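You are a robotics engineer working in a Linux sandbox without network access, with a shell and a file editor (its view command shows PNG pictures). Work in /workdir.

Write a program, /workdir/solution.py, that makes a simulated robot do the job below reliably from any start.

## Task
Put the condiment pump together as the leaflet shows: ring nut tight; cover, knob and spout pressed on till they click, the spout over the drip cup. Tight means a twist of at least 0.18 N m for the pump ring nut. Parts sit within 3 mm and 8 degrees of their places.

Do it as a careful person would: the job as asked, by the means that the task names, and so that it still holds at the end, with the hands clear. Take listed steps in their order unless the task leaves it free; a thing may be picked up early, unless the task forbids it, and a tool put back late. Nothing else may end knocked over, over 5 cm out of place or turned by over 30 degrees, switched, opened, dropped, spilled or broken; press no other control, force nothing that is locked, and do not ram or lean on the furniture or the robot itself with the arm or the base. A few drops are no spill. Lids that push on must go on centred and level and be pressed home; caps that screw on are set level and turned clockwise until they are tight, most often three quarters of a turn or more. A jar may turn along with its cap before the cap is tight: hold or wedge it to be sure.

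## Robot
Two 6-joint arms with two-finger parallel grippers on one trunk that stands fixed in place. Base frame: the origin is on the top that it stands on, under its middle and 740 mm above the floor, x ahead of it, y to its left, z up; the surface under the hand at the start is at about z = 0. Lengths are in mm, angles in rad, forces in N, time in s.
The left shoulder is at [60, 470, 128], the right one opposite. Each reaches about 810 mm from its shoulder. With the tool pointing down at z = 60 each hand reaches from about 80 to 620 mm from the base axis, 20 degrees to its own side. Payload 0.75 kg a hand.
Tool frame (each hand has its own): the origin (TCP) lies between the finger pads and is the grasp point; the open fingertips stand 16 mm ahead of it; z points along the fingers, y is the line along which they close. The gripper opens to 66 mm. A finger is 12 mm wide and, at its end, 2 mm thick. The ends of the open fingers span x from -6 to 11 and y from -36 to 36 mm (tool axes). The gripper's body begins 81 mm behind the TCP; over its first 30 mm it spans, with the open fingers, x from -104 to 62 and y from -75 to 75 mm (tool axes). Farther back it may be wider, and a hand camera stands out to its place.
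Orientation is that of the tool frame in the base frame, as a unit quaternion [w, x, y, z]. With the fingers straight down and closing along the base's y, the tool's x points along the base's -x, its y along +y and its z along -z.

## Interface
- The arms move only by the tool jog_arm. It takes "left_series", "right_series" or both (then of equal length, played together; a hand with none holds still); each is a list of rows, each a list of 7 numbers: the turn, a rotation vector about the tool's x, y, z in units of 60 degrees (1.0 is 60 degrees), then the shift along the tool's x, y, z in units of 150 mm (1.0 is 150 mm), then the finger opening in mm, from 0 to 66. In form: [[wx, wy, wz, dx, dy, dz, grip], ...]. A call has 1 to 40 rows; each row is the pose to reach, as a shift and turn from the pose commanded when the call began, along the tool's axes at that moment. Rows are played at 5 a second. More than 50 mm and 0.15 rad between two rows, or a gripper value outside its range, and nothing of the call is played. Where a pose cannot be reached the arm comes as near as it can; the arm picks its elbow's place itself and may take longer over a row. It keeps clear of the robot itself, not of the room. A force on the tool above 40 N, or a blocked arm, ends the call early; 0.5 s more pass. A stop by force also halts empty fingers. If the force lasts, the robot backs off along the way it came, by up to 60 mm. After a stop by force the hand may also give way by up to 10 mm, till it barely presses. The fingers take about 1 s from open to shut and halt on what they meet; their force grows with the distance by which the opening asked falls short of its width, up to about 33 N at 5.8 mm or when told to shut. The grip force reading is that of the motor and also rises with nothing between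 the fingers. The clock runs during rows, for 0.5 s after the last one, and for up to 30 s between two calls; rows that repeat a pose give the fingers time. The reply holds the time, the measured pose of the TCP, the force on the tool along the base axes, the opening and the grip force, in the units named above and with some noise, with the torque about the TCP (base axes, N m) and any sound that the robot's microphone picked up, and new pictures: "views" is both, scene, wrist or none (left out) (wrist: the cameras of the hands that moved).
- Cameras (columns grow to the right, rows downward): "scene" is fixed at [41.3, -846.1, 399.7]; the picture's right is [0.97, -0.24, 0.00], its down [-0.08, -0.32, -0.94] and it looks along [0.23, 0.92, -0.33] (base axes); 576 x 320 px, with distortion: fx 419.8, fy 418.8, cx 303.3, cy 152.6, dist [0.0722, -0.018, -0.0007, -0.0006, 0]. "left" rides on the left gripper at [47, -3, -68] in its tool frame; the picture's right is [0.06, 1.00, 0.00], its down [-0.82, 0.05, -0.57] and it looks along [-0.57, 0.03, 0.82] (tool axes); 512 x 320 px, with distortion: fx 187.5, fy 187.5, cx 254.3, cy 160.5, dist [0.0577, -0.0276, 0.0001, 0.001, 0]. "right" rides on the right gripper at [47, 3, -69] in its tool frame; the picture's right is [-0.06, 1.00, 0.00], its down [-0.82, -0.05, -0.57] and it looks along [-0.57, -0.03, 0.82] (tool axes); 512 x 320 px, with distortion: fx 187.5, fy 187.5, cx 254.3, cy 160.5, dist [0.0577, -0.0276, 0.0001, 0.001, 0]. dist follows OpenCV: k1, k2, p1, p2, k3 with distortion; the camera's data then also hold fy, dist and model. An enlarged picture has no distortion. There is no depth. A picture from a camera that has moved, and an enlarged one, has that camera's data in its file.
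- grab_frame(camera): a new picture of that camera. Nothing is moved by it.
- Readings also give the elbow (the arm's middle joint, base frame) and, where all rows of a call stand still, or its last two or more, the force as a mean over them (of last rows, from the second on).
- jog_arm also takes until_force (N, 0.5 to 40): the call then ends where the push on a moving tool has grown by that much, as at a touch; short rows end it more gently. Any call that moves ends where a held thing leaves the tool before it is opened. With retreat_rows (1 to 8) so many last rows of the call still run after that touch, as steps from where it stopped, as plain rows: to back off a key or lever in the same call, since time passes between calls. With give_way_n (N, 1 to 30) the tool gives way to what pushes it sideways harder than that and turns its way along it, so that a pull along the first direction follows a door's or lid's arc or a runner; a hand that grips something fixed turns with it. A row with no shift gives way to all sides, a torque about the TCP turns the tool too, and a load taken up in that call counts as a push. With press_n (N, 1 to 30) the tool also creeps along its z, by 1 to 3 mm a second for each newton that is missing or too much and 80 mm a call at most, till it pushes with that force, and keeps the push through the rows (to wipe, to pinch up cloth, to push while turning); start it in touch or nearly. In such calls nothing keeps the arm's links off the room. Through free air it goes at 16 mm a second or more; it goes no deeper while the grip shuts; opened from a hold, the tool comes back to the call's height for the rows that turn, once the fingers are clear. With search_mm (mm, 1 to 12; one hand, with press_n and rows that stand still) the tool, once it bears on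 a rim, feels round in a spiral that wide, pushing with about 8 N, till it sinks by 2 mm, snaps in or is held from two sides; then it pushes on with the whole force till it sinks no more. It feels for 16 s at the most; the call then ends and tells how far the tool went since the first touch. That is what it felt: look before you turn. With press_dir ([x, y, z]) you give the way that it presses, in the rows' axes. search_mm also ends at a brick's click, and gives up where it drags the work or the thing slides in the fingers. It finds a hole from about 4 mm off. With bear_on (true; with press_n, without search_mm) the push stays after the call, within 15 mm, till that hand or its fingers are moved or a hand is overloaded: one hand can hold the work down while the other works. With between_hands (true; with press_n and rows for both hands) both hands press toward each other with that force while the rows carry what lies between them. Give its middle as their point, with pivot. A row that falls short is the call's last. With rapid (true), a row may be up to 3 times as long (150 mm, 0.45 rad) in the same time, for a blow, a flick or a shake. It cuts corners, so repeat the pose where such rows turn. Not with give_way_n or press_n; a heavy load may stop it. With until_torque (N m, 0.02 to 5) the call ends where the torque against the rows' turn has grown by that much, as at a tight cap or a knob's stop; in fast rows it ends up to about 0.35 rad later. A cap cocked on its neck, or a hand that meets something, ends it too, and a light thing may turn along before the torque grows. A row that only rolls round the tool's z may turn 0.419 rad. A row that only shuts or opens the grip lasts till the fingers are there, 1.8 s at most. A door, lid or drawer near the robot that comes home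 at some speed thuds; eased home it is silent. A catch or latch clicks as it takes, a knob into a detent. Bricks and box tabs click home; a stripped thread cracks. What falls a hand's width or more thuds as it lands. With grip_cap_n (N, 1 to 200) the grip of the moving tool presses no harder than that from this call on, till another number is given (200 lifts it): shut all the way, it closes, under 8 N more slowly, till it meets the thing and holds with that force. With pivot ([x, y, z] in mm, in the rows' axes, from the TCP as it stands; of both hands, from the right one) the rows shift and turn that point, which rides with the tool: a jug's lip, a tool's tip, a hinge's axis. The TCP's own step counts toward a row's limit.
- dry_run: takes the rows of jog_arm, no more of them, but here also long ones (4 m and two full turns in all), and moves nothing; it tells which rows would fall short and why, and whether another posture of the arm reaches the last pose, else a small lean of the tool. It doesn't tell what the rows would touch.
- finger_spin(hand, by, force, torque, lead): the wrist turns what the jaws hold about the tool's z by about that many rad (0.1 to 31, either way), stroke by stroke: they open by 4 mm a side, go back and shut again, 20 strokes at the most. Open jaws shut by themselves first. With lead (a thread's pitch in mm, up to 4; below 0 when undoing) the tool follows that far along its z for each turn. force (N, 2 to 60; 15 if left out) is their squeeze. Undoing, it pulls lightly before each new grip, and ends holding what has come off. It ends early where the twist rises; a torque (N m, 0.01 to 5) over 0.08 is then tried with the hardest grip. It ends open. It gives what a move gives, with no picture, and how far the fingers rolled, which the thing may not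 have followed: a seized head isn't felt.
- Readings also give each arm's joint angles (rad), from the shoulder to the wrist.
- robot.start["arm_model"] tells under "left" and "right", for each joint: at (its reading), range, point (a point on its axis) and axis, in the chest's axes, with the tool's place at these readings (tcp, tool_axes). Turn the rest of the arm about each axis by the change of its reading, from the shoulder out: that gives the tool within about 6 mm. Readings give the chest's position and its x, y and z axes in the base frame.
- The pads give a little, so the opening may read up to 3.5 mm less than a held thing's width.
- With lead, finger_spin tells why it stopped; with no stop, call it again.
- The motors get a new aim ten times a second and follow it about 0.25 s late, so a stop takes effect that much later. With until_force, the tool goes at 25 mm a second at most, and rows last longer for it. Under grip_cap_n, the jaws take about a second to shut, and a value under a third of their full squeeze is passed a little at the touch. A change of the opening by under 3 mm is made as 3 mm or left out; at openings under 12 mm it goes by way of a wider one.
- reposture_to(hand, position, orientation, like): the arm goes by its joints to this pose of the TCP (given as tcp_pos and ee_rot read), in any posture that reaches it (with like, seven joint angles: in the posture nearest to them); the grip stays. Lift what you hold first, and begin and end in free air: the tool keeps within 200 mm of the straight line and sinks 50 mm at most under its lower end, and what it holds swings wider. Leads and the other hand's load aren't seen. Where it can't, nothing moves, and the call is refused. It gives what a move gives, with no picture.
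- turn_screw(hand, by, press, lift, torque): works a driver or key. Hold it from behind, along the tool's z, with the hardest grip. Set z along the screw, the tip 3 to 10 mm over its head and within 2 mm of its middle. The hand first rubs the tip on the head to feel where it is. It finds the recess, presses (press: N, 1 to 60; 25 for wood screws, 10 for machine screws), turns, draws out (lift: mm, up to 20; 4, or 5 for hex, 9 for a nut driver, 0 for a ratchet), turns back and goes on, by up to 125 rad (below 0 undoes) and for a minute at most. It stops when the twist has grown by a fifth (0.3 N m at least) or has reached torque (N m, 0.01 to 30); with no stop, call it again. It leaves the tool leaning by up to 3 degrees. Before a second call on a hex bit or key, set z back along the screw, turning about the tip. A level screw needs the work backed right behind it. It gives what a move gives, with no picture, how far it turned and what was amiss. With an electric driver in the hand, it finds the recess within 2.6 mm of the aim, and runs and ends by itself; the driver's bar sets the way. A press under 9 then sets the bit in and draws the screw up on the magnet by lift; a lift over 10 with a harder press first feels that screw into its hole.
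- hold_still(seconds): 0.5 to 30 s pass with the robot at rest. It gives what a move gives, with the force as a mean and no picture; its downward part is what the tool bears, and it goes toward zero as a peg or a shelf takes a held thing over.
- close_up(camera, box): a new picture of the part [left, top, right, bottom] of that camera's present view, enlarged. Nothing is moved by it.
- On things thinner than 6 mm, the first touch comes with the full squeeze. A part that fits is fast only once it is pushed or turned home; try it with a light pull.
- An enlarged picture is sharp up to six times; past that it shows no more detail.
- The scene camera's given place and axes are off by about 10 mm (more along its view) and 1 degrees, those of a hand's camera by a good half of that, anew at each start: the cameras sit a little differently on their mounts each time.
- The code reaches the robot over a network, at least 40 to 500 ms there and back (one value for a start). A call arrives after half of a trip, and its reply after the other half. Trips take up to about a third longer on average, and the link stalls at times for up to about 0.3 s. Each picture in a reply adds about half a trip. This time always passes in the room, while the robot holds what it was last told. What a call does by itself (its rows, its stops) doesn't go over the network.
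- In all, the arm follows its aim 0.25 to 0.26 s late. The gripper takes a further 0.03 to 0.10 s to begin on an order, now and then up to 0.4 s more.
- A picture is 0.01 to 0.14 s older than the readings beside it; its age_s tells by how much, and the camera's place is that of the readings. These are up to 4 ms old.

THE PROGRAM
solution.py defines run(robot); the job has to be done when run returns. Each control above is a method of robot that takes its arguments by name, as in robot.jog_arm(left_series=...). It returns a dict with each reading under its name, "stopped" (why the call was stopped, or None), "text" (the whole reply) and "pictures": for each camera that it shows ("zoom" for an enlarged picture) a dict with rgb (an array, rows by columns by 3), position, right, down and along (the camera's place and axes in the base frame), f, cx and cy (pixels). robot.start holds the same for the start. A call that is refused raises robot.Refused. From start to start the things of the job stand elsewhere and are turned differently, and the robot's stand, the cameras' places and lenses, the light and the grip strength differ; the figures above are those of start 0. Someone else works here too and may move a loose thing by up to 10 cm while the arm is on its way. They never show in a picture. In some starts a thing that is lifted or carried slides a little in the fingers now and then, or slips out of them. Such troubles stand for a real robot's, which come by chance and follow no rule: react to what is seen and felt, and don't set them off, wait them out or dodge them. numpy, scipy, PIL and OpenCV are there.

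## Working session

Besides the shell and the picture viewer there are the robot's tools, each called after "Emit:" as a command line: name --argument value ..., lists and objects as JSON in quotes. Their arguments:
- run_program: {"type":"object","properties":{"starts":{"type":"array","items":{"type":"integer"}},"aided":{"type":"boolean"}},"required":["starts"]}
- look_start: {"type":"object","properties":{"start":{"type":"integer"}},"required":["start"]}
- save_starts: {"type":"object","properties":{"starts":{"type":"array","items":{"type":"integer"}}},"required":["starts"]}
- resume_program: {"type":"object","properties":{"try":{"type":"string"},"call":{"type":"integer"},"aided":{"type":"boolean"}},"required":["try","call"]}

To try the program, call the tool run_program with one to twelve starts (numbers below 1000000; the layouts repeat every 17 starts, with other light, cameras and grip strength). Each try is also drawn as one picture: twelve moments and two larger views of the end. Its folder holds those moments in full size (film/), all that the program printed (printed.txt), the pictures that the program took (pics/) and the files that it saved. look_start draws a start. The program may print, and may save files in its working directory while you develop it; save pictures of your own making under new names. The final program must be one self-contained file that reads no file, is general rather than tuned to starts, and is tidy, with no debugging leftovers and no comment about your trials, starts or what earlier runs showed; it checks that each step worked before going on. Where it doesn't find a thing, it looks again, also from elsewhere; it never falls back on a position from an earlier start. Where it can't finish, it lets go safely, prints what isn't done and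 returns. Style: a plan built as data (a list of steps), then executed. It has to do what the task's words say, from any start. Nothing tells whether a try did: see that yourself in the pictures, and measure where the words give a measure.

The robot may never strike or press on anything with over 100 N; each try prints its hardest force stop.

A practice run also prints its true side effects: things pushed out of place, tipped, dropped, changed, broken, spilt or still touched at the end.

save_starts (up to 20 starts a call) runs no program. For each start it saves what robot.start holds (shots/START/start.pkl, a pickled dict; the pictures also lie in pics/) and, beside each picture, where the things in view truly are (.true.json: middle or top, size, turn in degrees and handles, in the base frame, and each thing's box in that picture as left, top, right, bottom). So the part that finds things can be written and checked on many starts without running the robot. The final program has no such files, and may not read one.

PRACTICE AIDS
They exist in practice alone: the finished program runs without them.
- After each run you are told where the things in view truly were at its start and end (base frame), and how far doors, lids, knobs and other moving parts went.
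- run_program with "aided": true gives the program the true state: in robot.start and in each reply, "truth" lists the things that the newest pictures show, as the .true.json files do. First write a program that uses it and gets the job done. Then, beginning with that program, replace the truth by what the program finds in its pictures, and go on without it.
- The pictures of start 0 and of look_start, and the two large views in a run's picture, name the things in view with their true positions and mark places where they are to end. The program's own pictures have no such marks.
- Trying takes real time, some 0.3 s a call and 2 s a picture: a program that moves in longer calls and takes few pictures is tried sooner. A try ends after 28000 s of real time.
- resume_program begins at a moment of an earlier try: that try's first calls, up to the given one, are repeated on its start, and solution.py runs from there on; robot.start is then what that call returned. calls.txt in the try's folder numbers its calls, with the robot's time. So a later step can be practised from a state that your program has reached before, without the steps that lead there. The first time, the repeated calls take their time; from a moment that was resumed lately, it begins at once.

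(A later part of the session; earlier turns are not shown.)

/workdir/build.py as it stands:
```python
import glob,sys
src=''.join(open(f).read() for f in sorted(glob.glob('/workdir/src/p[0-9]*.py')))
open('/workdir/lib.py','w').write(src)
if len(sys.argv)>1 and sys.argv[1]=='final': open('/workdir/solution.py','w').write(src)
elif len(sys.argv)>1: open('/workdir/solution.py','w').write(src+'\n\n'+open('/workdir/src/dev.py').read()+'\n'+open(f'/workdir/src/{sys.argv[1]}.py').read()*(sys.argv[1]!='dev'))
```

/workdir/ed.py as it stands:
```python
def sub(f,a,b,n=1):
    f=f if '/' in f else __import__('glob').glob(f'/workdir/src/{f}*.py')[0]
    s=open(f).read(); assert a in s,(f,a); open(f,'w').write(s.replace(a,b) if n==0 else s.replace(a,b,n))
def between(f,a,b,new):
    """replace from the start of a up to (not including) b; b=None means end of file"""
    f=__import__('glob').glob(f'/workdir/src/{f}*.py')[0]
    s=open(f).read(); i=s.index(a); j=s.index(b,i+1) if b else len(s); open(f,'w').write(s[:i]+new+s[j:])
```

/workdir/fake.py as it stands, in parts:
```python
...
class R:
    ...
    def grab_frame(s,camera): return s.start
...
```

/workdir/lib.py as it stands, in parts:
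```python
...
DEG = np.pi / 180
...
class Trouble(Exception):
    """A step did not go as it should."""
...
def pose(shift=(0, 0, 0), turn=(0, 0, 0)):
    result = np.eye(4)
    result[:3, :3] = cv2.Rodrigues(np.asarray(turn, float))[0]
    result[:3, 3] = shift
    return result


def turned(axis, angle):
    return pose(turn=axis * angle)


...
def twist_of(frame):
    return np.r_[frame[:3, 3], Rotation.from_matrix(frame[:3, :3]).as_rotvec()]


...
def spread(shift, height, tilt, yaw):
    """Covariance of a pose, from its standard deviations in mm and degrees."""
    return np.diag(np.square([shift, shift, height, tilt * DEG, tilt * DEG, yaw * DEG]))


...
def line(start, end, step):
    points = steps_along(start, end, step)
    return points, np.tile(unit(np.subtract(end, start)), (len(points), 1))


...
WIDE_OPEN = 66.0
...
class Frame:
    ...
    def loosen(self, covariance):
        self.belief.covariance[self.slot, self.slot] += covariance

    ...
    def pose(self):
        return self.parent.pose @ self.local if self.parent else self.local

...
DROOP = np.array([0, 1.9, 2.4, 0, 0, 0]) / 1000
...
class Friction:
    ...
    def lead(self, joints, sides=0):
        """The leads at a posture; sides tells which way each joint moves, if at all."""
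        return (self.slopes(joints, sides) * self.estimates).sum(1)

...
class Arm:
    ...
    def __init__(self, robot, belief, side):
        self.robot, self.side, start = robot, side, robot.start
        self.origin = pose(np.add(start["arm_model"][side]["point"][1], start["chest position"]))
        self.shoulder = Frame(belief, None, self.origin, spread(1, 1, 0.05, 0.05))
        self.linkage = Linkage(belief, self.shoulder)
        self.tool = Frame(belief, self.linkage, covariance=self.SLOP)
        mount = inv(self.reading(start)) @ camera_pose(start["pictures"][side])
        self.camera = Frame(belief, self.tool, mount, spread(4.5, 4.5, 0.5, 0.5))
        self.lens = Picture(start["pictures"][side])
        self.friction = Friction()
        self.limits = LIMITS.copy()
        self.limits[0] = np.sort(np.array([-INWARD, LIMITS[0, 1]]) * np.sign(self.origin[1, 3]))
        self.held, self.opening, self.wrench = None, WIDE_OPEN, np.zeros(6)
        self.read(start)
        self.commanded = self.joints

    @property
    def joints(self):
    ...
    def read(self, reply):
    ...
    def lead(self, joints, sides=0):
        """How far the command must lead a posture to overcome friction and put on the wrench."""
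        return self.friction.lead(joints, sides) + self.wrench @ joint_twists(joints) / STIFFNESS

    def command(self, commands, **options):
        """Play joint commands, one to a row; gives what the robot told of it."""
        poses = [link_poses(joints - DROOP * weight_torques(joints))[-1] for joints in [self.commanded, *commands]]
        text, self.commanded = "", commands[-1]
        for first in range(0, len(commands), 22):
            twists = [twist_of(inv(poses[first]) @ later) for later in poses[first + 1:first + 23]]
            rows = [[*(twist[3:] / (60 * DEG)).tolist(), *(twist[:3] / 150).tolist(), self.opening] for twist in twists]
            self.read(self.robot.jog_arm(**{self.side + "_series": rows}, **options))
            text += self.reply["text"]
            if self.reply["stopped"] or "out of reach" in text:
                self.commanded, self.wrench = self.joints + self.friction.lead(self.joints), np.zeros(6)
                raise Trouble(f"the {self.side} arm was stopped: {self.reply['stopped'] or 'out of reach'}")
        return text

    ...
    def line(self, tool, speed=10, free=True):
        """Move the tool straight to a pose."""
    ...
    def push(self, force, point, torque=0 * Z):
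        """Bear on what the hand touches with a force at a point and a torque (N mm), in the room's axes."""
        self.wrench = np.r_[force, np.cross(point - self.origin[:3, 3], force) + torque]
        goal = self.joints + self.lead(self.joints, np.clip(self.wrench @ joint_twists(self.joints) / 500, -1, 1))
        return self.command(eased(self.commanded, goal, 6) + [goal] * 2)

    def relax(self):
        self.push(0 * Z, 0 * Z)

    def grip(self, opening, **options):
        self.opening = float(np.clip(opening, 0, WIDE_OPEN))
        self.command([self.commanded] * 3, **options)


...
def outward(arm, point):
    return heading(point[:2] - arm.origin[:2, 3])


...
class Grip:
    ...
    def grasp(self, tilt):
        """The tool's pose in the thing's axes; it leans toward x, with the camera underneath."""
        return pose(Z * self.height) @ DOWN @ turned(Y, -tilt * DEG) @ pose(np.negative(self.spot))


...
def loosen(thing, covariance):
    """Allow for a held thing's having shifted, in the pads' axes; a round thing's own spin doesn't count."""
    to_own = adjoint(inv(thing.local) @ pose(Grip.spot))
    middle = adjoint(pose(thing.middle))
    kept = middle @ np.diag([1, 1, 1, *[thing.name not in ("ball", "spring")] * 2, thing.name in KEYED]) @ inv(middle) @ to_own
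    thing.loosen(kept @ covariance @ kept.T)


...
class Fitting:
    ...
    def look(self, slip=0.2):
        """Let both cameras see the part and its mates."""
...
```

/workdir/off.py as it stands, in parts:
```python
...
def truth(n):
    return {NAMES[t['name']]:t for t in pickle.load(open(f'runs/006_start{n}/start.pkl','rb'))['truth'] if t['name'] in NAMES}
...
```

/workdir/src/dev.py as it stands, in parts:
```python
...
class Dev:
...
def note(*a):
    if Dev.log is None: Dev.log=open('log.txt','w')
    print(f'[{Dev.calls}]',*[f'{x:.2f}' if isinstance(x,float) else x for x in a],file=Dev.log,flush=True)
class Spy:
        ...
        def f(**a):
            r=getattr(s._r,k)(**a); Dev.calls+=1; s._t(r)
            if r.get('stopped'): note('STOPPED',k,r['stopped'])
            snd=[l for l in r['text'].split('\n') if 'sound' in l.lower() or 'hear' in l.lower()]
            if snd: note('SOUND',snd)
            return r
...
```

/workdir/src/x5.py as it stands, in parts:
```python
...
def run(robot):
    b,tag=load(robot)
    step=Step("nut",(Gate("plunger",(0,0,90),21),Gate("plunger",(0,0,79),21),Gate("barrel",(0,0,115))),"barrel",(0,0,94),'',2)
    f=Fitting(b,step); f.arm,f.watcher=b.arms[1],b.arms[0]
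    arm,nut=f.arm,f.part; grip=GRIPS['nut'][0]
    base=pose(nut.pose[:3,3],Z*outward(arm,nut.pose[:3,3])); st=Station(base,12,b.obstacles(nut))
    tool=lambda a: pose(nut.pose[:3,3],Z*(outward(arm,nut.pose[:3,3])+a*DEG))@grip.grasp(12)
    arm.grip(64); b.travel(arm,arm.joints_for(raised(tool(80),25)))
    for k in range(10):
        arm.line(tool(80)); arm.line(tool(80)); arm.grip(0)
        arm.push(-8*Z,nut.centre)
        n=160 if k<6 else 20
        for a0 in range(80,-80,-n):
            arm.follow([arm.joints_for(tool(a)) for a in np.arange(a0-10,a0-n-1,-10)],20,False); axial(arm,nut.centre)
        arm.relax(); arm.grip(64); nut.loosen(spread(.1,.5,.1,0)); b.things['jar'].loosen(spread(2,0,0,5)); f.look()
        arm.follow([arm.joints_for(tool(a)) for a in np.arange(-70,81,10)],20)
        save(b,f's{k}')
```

View /workdir/v/a.png

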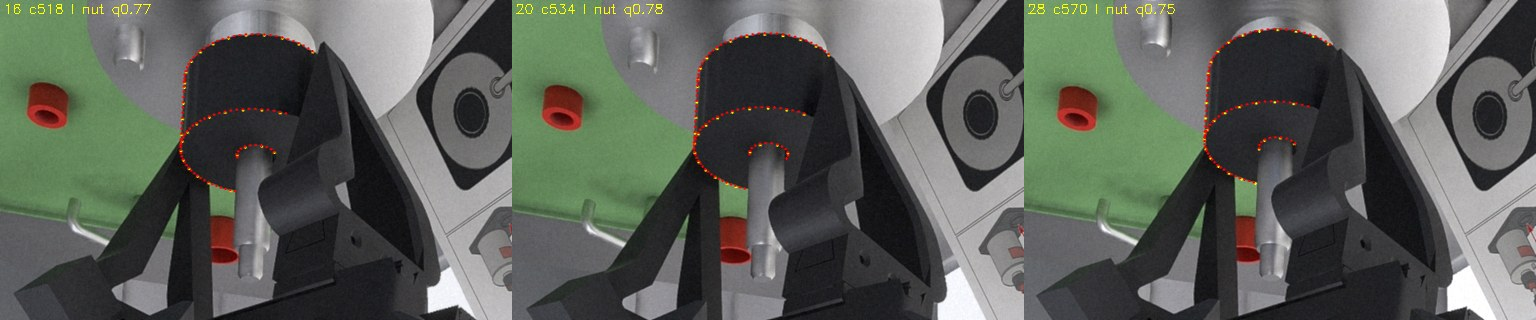

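```bash
cd /workdir && python3 - <<'E'
from ed import *
sub('p3','''            if self.reply["stopped"] or "out of reach" in text:
                self.commanded, self.wrench = self.joints + self.friction.lead(self.joints), np.zeros(6)
                raise Trouble(f"the {self.side} arm was stopped: {self.reply['stopped'] or 'out of reach'}")
''','''            if self.reply["stopped"] or "out of reach" in text:
                self.restart()
                raise Trouble(f"the {self.side} arm was stopped: {self.reply['stopped'] or 'out of reach'}")
''')
sub('p3','''        self.commanded = self.joints

''','''        self.restart()

    def restart(self):
        """Take it that the robot's command is the measured pose, as at the start and after a stop."""
        self.commanded, self.wrench = self.joints + DROOP * self.linkage.load, np.zeros(6)

''')
sub('p3','self.held, self.opening, self.wrench = None, WIDE_OPEN, np.zeros(6)','self.held, self.opening = None, WIDE_OPEN')
s=open('src/x5.py').read()
i=s.index("    tool=lambda a")
s=s[:i]+'''    tool=lambda a: pose(nut.pose[:3,3],Z*(outward(arm,nut.pose[:3,3])+a*DEG))@grip.grasp(12)
    out=turned(Z,outward(arm,nut.centre))[:3,:3]; R,T=out[:,0],out[:,1]
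    def tr():
        robot.grab_frame(camera='left'); c,j=Dev.truth['cover'],Dev.truth['jar']; note('TRUTH cover',c['centre'],c['foot_top_z'],c['tilt'],'jar',j['centre'],j['tilt'],j['yaw'])
    for name,fn,vals in (('moment',lambda v:(-4*Z,T*v),range(100,1001,100)),('-moment',lambda v:(-4*Z,-T*v),range(100,1001,100)),('side',lambda v:(-8*Z+R*v,0*Z),range(1,9)),('pull',lambda v:(Z*v,0*Z),range(1,9))):
        arm.line(tool(80)); arm.line(tool(80)); arm.grip(0); note('TEST',name); p0=arm.tool.pose
        for v in vals:
            F,M=fn(v); t=arm.push(F,nut.centre,M); note('v',v,(twist_of(arm.tool.pose@inv(p0))[3:]@out/DEG),(arm.tool.pose-p0)[:3,3]@out)
            if 'pop' in t or norm((arm.tool.pose-p0)[:3,3])>4: break
        tr(); arm.relax()
        if 'pop' in t:
            for v in (4,6,8,10,12,14,16,18,20):
                if 'snap' in arm.push(-Z*v,nut.centre): break
        arm.relax(); arm.grip(64); b.things['jar'].loosen(spread(2,0,0,2)); f.look()
'''
open('src/x6.py','w').write(s)
E
python3 build.py x6; echo "028_start4 s3" > resume.txt
```

```text
(no output)
```

Emit:
resume_program --try "028_start4" --call 522 --aided true

```text
start 4: the program ran to its end; ended at 1097 s after 72 calls; force stops 0; side effects: none; picture: runs/029_start4/film.png
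truly, at the start (base frame, mm): pump jar middle [337.0, -45.0, 56.0], turned -79.0 degrees; pump barrel middle [451.0, 316.0, 62.0], turned 5.0 degrees; valve ball middle [204.0, 390.0, 11.0], turned -145.0 degrees; pump spring middle [287.0, 435.0, 32.0], turned 30.0 degrees; pump plunger middle [382.0, -220.0, 49.0], turned 90.0 degrees; portion collar middle [294.0, -261.0, 12.0], turned -153.0 degrees; drip cup middle [447.0, -402.0, 19.0], turned -31.0 degrees; pump cover middle [219.0, 290.0, 20.0], turned -90.0 degrees; pump ring nut middle [240.0, -196.0, 17.0], turned -48.0 degrees; pump knob middle [207.0, -327.0, 18.0], turned -2.0 degrees; pump spout middle [344.0, -369.0, 30.0], turned -110.0 degrees; condiment pump leaflet middle [597.0, 10.0, 133.0], turned -90.0 degrees; green drying tray middle [327.0, -295.0, 8.0], turned -90.0 degrees; blue drying tray middle [327.0, 315.0, 15.0], turned -90.0 degrees
truly, at the end (base frame, mm): pump jar middle [338.0, -46.0, 56.0], turned -80.0 degrees; pump plunger middle [372.0, -40.0, 153.0], turned 115.0 degrees; portion collar middle [294.0, -261.0, 12.0], turned -153.0 degrees; drip cup middle [447.0, -402.0, 19.0], turned -31.0 degrees; pump cover middle [373.0, -40.0, 120.0], turned -80.0 degrees; pump ring nut middle [373.0, -40.0, 142.0], turned -64.0 degrees; pump knob middle [207.0, -327.0, 18.0], turned -2.0 degrees; pump spout middle [344.0, -369.0, 30.0], turned -110.0 degrees; condiment pump leaflet middle [597.0, 10.0, 133.0], turned -90.0 degrees; green drying tray middle [327.0, -295.0, 8.0], turned -90.0 degrees; blue drying tray middle [327.0, 315.0, 15.0], turned -90.0 degrees
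end 594 163
```

```bash
cd /workdir && grep -E "TEST|SOUND|TRUTH|\] v |push|STOP|Error" runs/029_start4/log.txt | sed 's/  */ /g; s/\[ /[/g; s/tcp.* T / T /; s/lag.*//' | cut -c1-110 | paste -sd' ' | sed 's/\[[0-9]*\] push/\npush/g; s/\[[0-9]*\] //g' | head -70
```

```text
TEST moment 
push r [-0. -0. -4.]  T [-0.15 0.16 0. ]  v 100 [-0.06 -0.21 -0.3 ] [-0.06 -0.05 0.01] 
push r [-0. -0. -4.]  T [-0.33 0.27 0.01]  v 200 [-0.48 -0.36 -0.7 ] [-0.12 0.05 -0.15] 
push r [-0. -0. -4.]  T [0.28 0.08 0.01]  v 300 [-0.69 -0.37 -0.97] [-0.05 0.11 -0.18] 
push r [-0. -0. -4.]  T [0.3 0. -0.01]  v 400 [-0.69 -0.37 -0.97] [-0.05 0.11 -0.18] 
push r [-0. -0. -4.]  T [0.01 0.21 0.05]  v 500 [-0.8 -0.39 -0.97] [-0.13 0.06 -0.2 ] 
push r [-0. -0. -4.]  T [0.32 0.1 0.05]  v 600 [-0.8 -0.38 -1.08] [-0.13 0.06 -0.2 ] 
push r [-0. -0. -4.]  T [0.28 0.13 0.05]  v 700 [-0.8 -0.38 -1.08] [-0.19 0.14 -0.1 ] 
push r [-0. -0. -4.]  T [0.75 -0.26 0.01]  v 800 [-0.94 -0.28 -1.06] [-0.2 0.15 -0.13] 
push r [-0. -0. -4.]  T [0.83 -0.36 0. ]  v 900 [-0.94 -0.28 -1.06] [-0.2 0.15 -0.13] 
push r [-0. -0. -4.]  T [0.41 -0.05 0.02]  v 1000 [-0.94 -0.28 -1.06] [-0.2 0.15 -0.13] TRUTH cover [371.0, -40.0, 120.0] [104.0, 136.0] 0 jar [337.0, -46.0, 56.0] 0 -80.00 
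push r [0. 0. 0.]  T [0.32 -0.29 -0.04]  
push r [0. 0. 0.]  T [0.26 -0.22 -0.02]  TEST -moment 
push r [-0. -0. -4.]  T [0.03 0.16 -0.03]  v 100 [-0.11 -0.02 -0.01] [-0.08 -0.05 -0.02] 
push r [-0. -0. -4.]  T [-0.18 0.35 0.04]  v 200 [-0.25 0.09 -0.1 ] [-0.09 -0.05 -0.05] 
push r [-0. -0. -4.]  T [-0.05 0.27 0.02]  v 300 [-0.34 -0.04 -0.12] [-0.08 -0.05 -0.06] 
push r [-0. -0. -4.]  T [0.02 0.21 -0.03]  v 400 [-0.34 -0.04 -0.12] [-0.08 -0.05 -0.06] 
push r [-0. -0. -4.]  T [-0.33 0.53 0.05]  v 500 [-0.46 -0.06 -0.13] [-0.01 0.02 -0.08] 
push r [-0. -0. -4.]  T [-0.04 0.14 -0.07]  v 600 [-0.46 -0.06 -0.13] [-0.01 0.02 0.02] 
push r [-0. -0. -4.]  T [-0.61 0.52 -0.02]  v 700 [-0.59 0.03 -0.11] [-0.02 0.02 -0.11] 
push r [-0. -0. -4.]  T [-0.45 0.46 -0.01]  v 800 [-0.59 0.03 -0.11] [-0.02 0.02 -0.11] 
push r [-0. -0. -4.]  T [-0.76 0.7 0.06]  v 900 [-0.64 -0.31 -0.28] [0.01 0.02 -0.2 ] 
push r [-0. -0. -4.]  T [-0.38 0.5 -0.03]  v 1000 [-0.78 -0.22 -0.27] [-0.08 -0.03 -0.03] TRUTH cover [371.0, -40.0, 120.0] [104.0, 136.0] 0 jar [337.0, -46.0, 56.0] 0 -80.00 
push r [0. 0. 0.]  T [-0.13 0.01 -0.03]  
push r [0. 0. 0.]  T [-0.04 -0.08 -0.01]  TEST side 
push r [0.6 0.8 -8. ]  T [-0.1 0.37 -0.01]  v 1 [-0.46 -0.08 0.02] [-0.01 0.02 0.03] 
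push r [1.2 1.6 -8. ]  T [-0.18 0.47 0.03]  v 2 [-1.13 -0.2 -0.01] [-0.05 0.27 0.02] 
push r [1.8 2.4 -8. ]  T [0.3 0.14 -0.05]  v 3 [-1.61 -0.17 0.03] [0.01 0.34 -0.06] 
push r [2.3 3.2 -8. ]  T [-0.26 0.47 0.02]  v 4 [-2.03 -0.34 -0.16] [0.09 0.42 -0.12] 
push r [2.9 4.1 -8. ]  T [-0.62 0.67 0.08]  v 5 [-2.12 -0.46 -0.29] [-0.07 0.17 -0.13] 
push r [3.5 4.9 -8. ]  T [-0.1 0.37 -0.01]  v 6 [-2.46 -0.51 -0.41] [0. 0.24 -0.18] 
push r [4.1 5.7 -8. ]  T [-0.67 0.77 0.08]  v 7 [-2.79 -0.5 -0.93] [0.08 0.31 -0.23] 
push r [4.7 6.5 -8. ]  T [-0.98 0.86 0.02]  v 8 [-2.87 -0.6 -1.21] [0.09 0.31 -0.24] TRUTH cover [371.0, -39.0, 120.0] [104.0, 136.0] 0 jar [337.0, -46.0, 56.0] 0 -80.00 
push r [0. 0. 0.]  T [-0.12 0.02 0.01]  
push r [0. 0. 0.]  T [0.06 -0.01 -0.06]  TEST pull 
push r [0. 0. 1.]  T [-0.34 0.07 0.03]  v 1 [0. 0.03 -0.26] [-0.17 -0.26 0. ] 
push r [0. 0. 2.]  T [-0.04 -0.14 -0.06]  v 2 [0. 0.05 -0.36] [-0.19 -0.39 0. ] 
push r [0. 0. 3.]  T [-0.71 0.2 0.13]  v 3 [0.25 -0.02 -0.42] [-0.17 -0.41 -0.05] 
push r [0. 0. 4.]  T [-0.44 0.09 -0.02]  v 4 [0.25 0.01 -0.62] [-0.24 -0.46 0.05] 
push r [0. 0. 5.]  T [0.18 -0.53 -0.09]  v 5 [0.35 0.16 -0.74] [-0.03 -0.43 0.56] 
push r [0. 0. 6.]  T [-0.21 -0.2 0.03]  v 6 [0.56 0.17 -0.47] [0.19 0.09 0.9 ] 
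push r [0. 0. 7.]  T [0.05 -0.39 0. ]  v 7 [1.05 0.03 -0.48] [-0.04 0.62 1.49] 
push r [0. 0. 8.]  T [0.02 -0.39 0.02]  v 8 [1.91 -0.17 -0.43] [0.24 2.12 2.44] TRUTH cover [370.0, -38.0, 122.0] [105.0, 139.0] 1 jar [337.0, -45.0, 58.0] 1 -79.00 
push r [0. 0. 0.]  T [-0.71 0.45 0.03]  
push r [0. 0. 0.]  T [-0.14 0. 0.02] 
```

```bash
cd /workdir && wc -l src/*.py && ls
```

```text
  109 src/dev.py
  306 src/p1_shapes.py
  189 src/p2_vision.py
  315 src/p3_belief.py
  212 src/p4_bench.py
  259 src/p5_search.py
  139 src/p6_grasp.py
  132 src/p7_fit.py
   29 src/x1.py
   33 src/x2.py
   17 src/x3.py
   34 src/x4.py
   26 src/x5.py
   29 src/x6.py
 1829 total
ba.py
ba2.py
base0.py
build.py
ed.py
fake.py
fing.py
fit.py
fr.py
kin.py
lay.py
lg.sh
lib.py
log.txt
mont.py
off.py
on.py
ov
pics
rect.py
rect2.py
resume.txt
runs
shots
solution.py
src
st.py
start0
t1.py
t10.py
t2.py
t3.py
t4.py
t5.py
t6.py
t7.py
t8.py
t9.py
tp.py
v
vis0.py
```

```bash
cd /workdir && cat src/p0*.py src/p1_shapes.py
```

```text
"""Assemble the condiment pump with two arms.

The hand cameras match outline models of the parts to the edges in their pictures. One Kalman
filter turns these matches into the places of the parts and the errors of the arms. PLAN, at the
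end of the file, lists the leaflet's steps; each is carried out, checked and, if need be, repeated.

Lengths are in mm and angles in rad. A pose is a 4 x 4 matrix, a twist is a shift and a turn.
"""
from dataclasses import dataclass
from functools import cached_property, partial
from itertools import product

import cv2
import numpy as np
from numpy.linalg import inv, norm
from scipy.spatial import ConvexHull, cKDTree
from scipy.spatial.transform import Rotation

DEG = np.pi / 180
X, Y, Z = np.eye(3)
EXACT = np.zeros((6, 6))


class Trouble(Exception):
    """A step did not go as it should."""


# ---------------------------------------------------------------- geometry

def pose(shift=(0, 0, 0), turn=(0, 0, 0)):
    result = np.eye(4)
    result[:3, :3] = cv2.Rodrigues(np.asarray(turn, float))[0]
    result[:3, 3] = shift
    return result


def turned(axis, angle):
    return pose(turn=axis * angle)


def twisted(twist):
    return pose(twist[:3], twist[3:])


def twist_of(frame):
    return np.r_[frame[:3, 3], Rotation.from_matrix(frame[:3, :3]).as_rotvec()]


def moved(frame, points):
    return np.asarray(points) @ frame[:3, :3].T + frame[:3, 3]


def raised(frame, height):
    return pose(Z * height) @ frame


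def unit(vectors):
    return vectors / np.maximum(norm(vectors, axis=-1, keepdims=True), 1e-9)


def wrapped(angle):
    return (angle + np.pi) % (2 * np.pi) - np.pi


def heading(vector):
    return np.arctan2(vector[1], vector[0])


def angle_between(a, b):
    return np.arccos(np.clip(unit(a) @ unit(b), -1, 1))


def adjoint(frame):
    """Matrix that takes a twist in the frame's own axes to the outer axes."""
    rotation = frame[:3, :3]
    result = np.kron(np.eye(2), rotation)
    result[:3, 3:] = np.cross(frame[:3, 3], rotation.T).T
    return result


def spread(shift, height, tilt, yaw):
    """Covariance of a pose, from its standard deviations in mm and degrees."""
    return np.diag(np.square([shift, shift, height, tilt * DEG, tilt * DEG, yaw * DEG]))


def steps_along(start, end, step, least=2, most=40):
    count = int(np.clip(norm(np.subtract(end, start)) / step, least, most))
    return start + (np.arange(count)[:, None] + 0.5) / count * np.subtract(end, start)


def circle(radius, height, count):
    angles = np.linspace(0, 2 * np.pi, count, endpoint=False)
    ring = np.c_[np.cos(angles), np.sin(angles), np.zeros(count)]
    return ring * radius + Z * height, np.cross(Z, ring)


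def stacked(pairs):
    pairs = list(pairs) + [(np.zeros((0, 3)),) * 2]
    return tuple(np.vstack(column) for column in zip(*pairs))


# ---------------------------------------------------------------- solids

class Solid:
    """A piece of a thing: its edges as seen from an eye, its inside and its surface points."""

    def edges(self, eye, step):
        raise NotImplementedError

    def inside(self, points):
        return np.zeros(points.shape[:-1], bool)

    def surface(self):
        return stacked(self.edges(eye * 1000, 4) for eye in (X, Y, Z))[0]


class Lathe(Solid):
    """A turned piece, given by its profile of (radius, height); blunt corners show no edge."""
    GRID = 8

    def __init__(self, profile, at=(0, 0), blunt=()):
        self.profile = np.array(profile, float)
        self.at = np.r_[at, 0.0]
        self.blunt = blunt
        cells = np.round(self.profile * self.GRID + (0, 4)).astype(np.int32)
        filled = cv2.fillPoly(np.zeros(cells.max(0)[::-1] + 4, np.uint8), [cells], 1)
        self.filled = cv2.erode(filled, np.ones((5, 5), np.uint8)) > 0

    def inside(self, points):
        local = (points - self.at) * self.GRID
        rows = np.clip(local[..., 2] + 4.5, 0, self.filled.shape[0] - 1)
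        columns = np.minimum(np.hypot(local[..., 0], local[..., 1]) + 0.5, self.filled.shape[1] - 1)
        return self.filled[rows.astype(int), columns.astype(int)]

    def edges(self, eye, step):
        eye = eye - self.at
        found = [circle(r, z, int(np.clip(2 * np.pi * r / step, 10, 110)))
                 for i, (r, z) in enumerate(self.profile) if r > 0 and i not in self.blunt]
        for (r0, z0), (r1, z1) in zip(self.profile, self.profile[1:]):
            if z1 - z0 < 3 or r0 == 0:
                continue
            cosine = (r0 + (r1 - r0) * (eye[2] - z0) / (z1 - z0)) / max(norm(eye[:2]), 1e-6)
            for side in (1, -1) if abs(cosine) < 0.95 else ():
                angle = heading(eye) + side * np.arccos(cosine)
                out = np.array([np.cos(angle), np.sin(angle), 0])
                found.append(line(r0 * out + z0 * Z, r1 * out + z1 * Z, step))
        points, tangents = stacked(found)
        return points + self.at, tangents

    def surface(self):
        rings = np.vstack([self.profile] + [steps_along(a, b, 5, 0) for a, b in zip(self.profile, self.profile[1:])])
        return np.vstack([circle(r, z, int(1.5 * r) + 1)[0] for r, z in rings]) + self.at


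def line(start, end, step):
    points = steps_along(start, end, step)
    return points, np.tile(unit(np.subtract(end, start)), (len(points), 1))


class Lines(Solid):
    def __init__(self, segments):
        self.segments = np.array(segments, float)

    def edges(self, eye, step):
        return stacked(line(start, end, step) for start, end in self.segments)


class Plate(Lines):
    """A flat rectangle with round corners, or only the rim of one."""
    CORNER = 15

    def __init__(self, size, heights, at=(0, 0), rim=np.inf):
        self.half, self.top, self.rim = np.array(size) / 2, heights[-1], rim
        self.at = np.r_[at, 0.0]
        (x, y), corner = self.half, self.CORNER
        sides = [[(corner - x, y), (x - corner, y)], [(x, corner - y), (x, y - corner)]]
        super().__init__([[np.r_[np.multiply(end, sign), z] + self.at for end in side]
                          for side in sides for sign in (1, -1) for z in heights])

    def inside(self, points):
        local = points - self.at
        depth = self.CORNER - norm(np.maximum(np.abs(local[..., :2]) - self.half + self.CORNER, 0), axis=-1)
        return (depth > 0.3) & (depth < self.rim) & (local[..., 2] < self.top - 0.2) & (local[..., 2] > -1)

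    def surface(self):
        x, y = np.meshgrid(*[np.r_[np.arange(-half, 0, 3), np.arange(half, 0, -3)] for half in self.half])
        points = np.c_[x.ravel(), y.ravel(), np.full(x.size, self.top + 1)]
        return points[(self.half - np.abs(points[:, :2])).min(1) < self.rim] + self.at


class Arch(Solid):
    """A pipe that rises, runs along x and points down again."""

    def __init__(self, radius, start, top, reach, end, bend):
        self.radius, self.low, self.bend = radius, max(start, end), bend
        self.corner = np.array([reach / 2 - bend, top - bend])
        angles = np.linspace(0, np.pi / 2, 8)
        rising = [(bend - bend * np.cos(a), 0, top - bend + bend * np.sin(a)) for a in angles]
        self.path = np.array([(0, 0, start)] + rising + [(reach - x, 0, z) for x, _, z in rising[::-1]]
                             + [(reach, 0, end)])
        self.run = np.r_[0, np.cumsum(norm(np.diff(self.path, axis=0), axis=1))]

    def inside(self, points):
        u = np.abs(points[..., 0] - self.path[-1, 0] / 2) - self.corner[0]
        v = points[..., 2] - self.corner[1]
        off = np.hypot(np.maximum(u, 0), np.maximum(v, 0)) + np.minimum(np.maximum(u, v), 0) - self.bend
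        return (np.hypot(off, points[..., 1]) < self.radius - 0.3) & (points[..., 2] > self.low + 0.2)

    def edges(self, eye, step):
        along = np.linspace(0, self.run[-1], int(np.clip(self.run[-1] / step, 12, 120)))
        middle = np.column_stack([np.interp(along, self.run, column) for column in self.path.T])
        tangents = unit(np.gradient(middle, axis=0))
        across = unit(np.cross(tangents, eye - middle)) * self.radius
        mouth, round_mouth = circle(self.radius, 0, int(np.clip(30 / step, 8, 30)))
        return stacked([(middle + across, tangents), (middle - across, tangents), (mouth + self.path[-1], round_mouth)])


class Sphere(Solid):
    def __init__(self, radius):
        self.radius = radius

    def edges(self, eye, step):
        sight = eye - Z * self.radius
        sine = self.radius / norm(sight)
        points, tangents = circle(self.radius * np.sqrt(1 - sine ** 2), self.radius * sine, 40)
        facing = Rotation.align_vectors(unit(sight), Z)[0]
        return facing.apply(points) + Z * self.radius, facing.apply(tangents)


class Block:
    """A convex piece of the hand."""

    def __init__(self, corners):
        self.corners = np.array(corners, float)
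        self.planes = np.unique(ConvexHull(self.corners).equations.round(4), axis=0)

    def distance(self, points):
        return (points @ self.planes[:, :3].T + self.planes[:, 3]).max(-1)

    def hides(self, eye, points, margin):
        start = self.planes[:, :3] @ eye + self.planes[:, 3] - margin
        slope = (points - eye) @ self.planes[:, :3].T + 1e-9
        crossing = -start / slope
        enter = np.where(slope < 0, crossing, 0).max(1, initial=0)
        return enter < np.where(slope > 0, crossing, 1).min(1, initial=1)


def box(xs, ys, zs):
    return [(x, y, z) for x in xs for y in ys for z in zs]


# ---------------------------------------------------------------- the hand and the things

WIDE_OPEN = 66.0
FINGER = (box((-2, 9), (0, 2), (16,)) + box((-21, 19), (1, 24), (-35,))
          + box((-32, 21), (1, 25), (-50,)) + box((-30, 12), (1, 25), (-81,)))
FINGERS = {side: Block(np.multiply(FINGER, (1, side, 1))) for side in (1, -1)}
FINGER_EDGES = np.array([[(8.3, 2.2, 14.5), (14.1, 14.8, -14.6)], [(7.2, 0, 15.4), (-0.3, -0.1, 15.1)],
                         [(-1.9, 0, 14.3), (-12.4, 2.9, -14.8)]])
PALM = [Block(box((-40, 18), (-79, 79), (-119, -77))), Block(box((0, 66), (-22, 22), (-112, -75))),
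        Block(box((-108, -20), (-38, 38), (-144, -77))), Block(box((-56, 26), (-50, 50), (-230, -110)))]


def hand_blocks(gap):
    """The hand's pieces, each with its shift in the tool's axes."""
    return [(block, Y * side * gap / 2) for side, block in FINGERS.items()] + [(block, 0 * Y) for block in PALM]


HAND_SURFACE = np.vstack([steps_along(a, b, 25, 1) + shift for block, shift in hand_blocks(WIDE_OPEN)
                          for i, a in enumerate(block.corners[-8:]) for b in block.corners[:i + 1]])


def peg(radius, top, at):
    return Lathe([(0, TRAY_FLOOR), (radius, TRAY_FLOOR), (radius, top), (0, top)], at)


def ring(inner, outer, foot, top, at=(0, 0)):
    return Lathe([(inner, foot), (outer, foot), (outer, top), (inner, top)], at)


TRAY_FLOOR = 4
TRAY = Plate((329.5, 278.5), (1.5, 10.5), rim=4)
CUP_RING = (99.8, 0)
NIPPLE = (44, 0)

SOLIDS = {
    "blue tray": [TRAY, ring(15.7, 19.4, TRAY_FLOOR, 30, (55, 55)), ring(3.6, 7.4, TRAY_FLOOR, 18.2, (-100, 60)),
                  peg(6.4, 20.2, (-30, 60))],
    "green tray": [TRAY, ring(12.1, 15, TRAY_FLOOR, 16, (55, 74.7)), peg(4, 16, (45, -85))],
    "jar": [Lathe([(0, 12), (55, 12), (55, 112), (52.2, 112), (52.2, 14), (0, 14)], blunt=(4,)),
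            ring(22.5, 25.5, 12, 18, CUP_RING), Plate((200, 130), (2.3, 11), (35, 0))],
    "cover": [Lathe([(49, 0), (51.5, 0), (51.5, 8), (58, 8), (58, 12.2), (18.9, 12.2), (18.9, 32.2), (15.8, 32.2),
                     (15.3, 30), (15.3, 8), (49, 8)], blunt=(8,)),
              Lathe([(0, 12), (5, 12.2), (5, 23.5), (3.8, 24.4), (0, 24.4)], NIPPLE)],
    "barrel": [Lathe([(0, 0), (13.5, 0), (14.4, 1), (14.4, 105), (18.5, 105), (18.5, 115), (12.1, 115),
                      (11, 112), (11, 5), (0, 5)], blunt=(1, 7, 8))],
    "ball": [Sphere(7)],
    "spring": [ring(8.05, 9.65, 1.5, 54.2)],
    "plunger": [Lathe([(0, 0), (10.25, 0), (10.25, 24), (9, 25), (6, 25), (6, 78.5), (4, 79), (4, 88.7),
                       (3.2, 90), (0, 90)], blunt=(3, 6, 7))],
    "nut": [Lathe([(20, 0), (25.25, 0), (25.25, 25), (6.55, 25), (6.55, 21), (20, 21)], blunt=(4, 5))],
    "collar": [Lathe([(6.7, 0), (12.5, 0), (12.5, 16), (7.5, 16), (6.7, 14.5)], blunt=(4,))],
    "knob": [Lathe([(0, 0), (11, 0), (11, 12.5), (19.9, 12.5), (19.9, 23.6), (18, 26), (0, 27)], blunt=(5,))],
    "cup": [Lathe([(0, 0), (19.5, 0), (20.4, 1), (20.5, 30), (17.4, 30), (17.4, 3), (0, 3)], blunt=(1,))],
    "spout": [Lathe([(6.3, 0), (9.35, 0), (9.35, 26.5), (7.5, 28.3), (4.6, 28.3)]), Arch(4.6, 28.3, 51.7, 55.7, 29.5, 11.7)],
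}cat: 'src/p0*.py': No such file or directory
```

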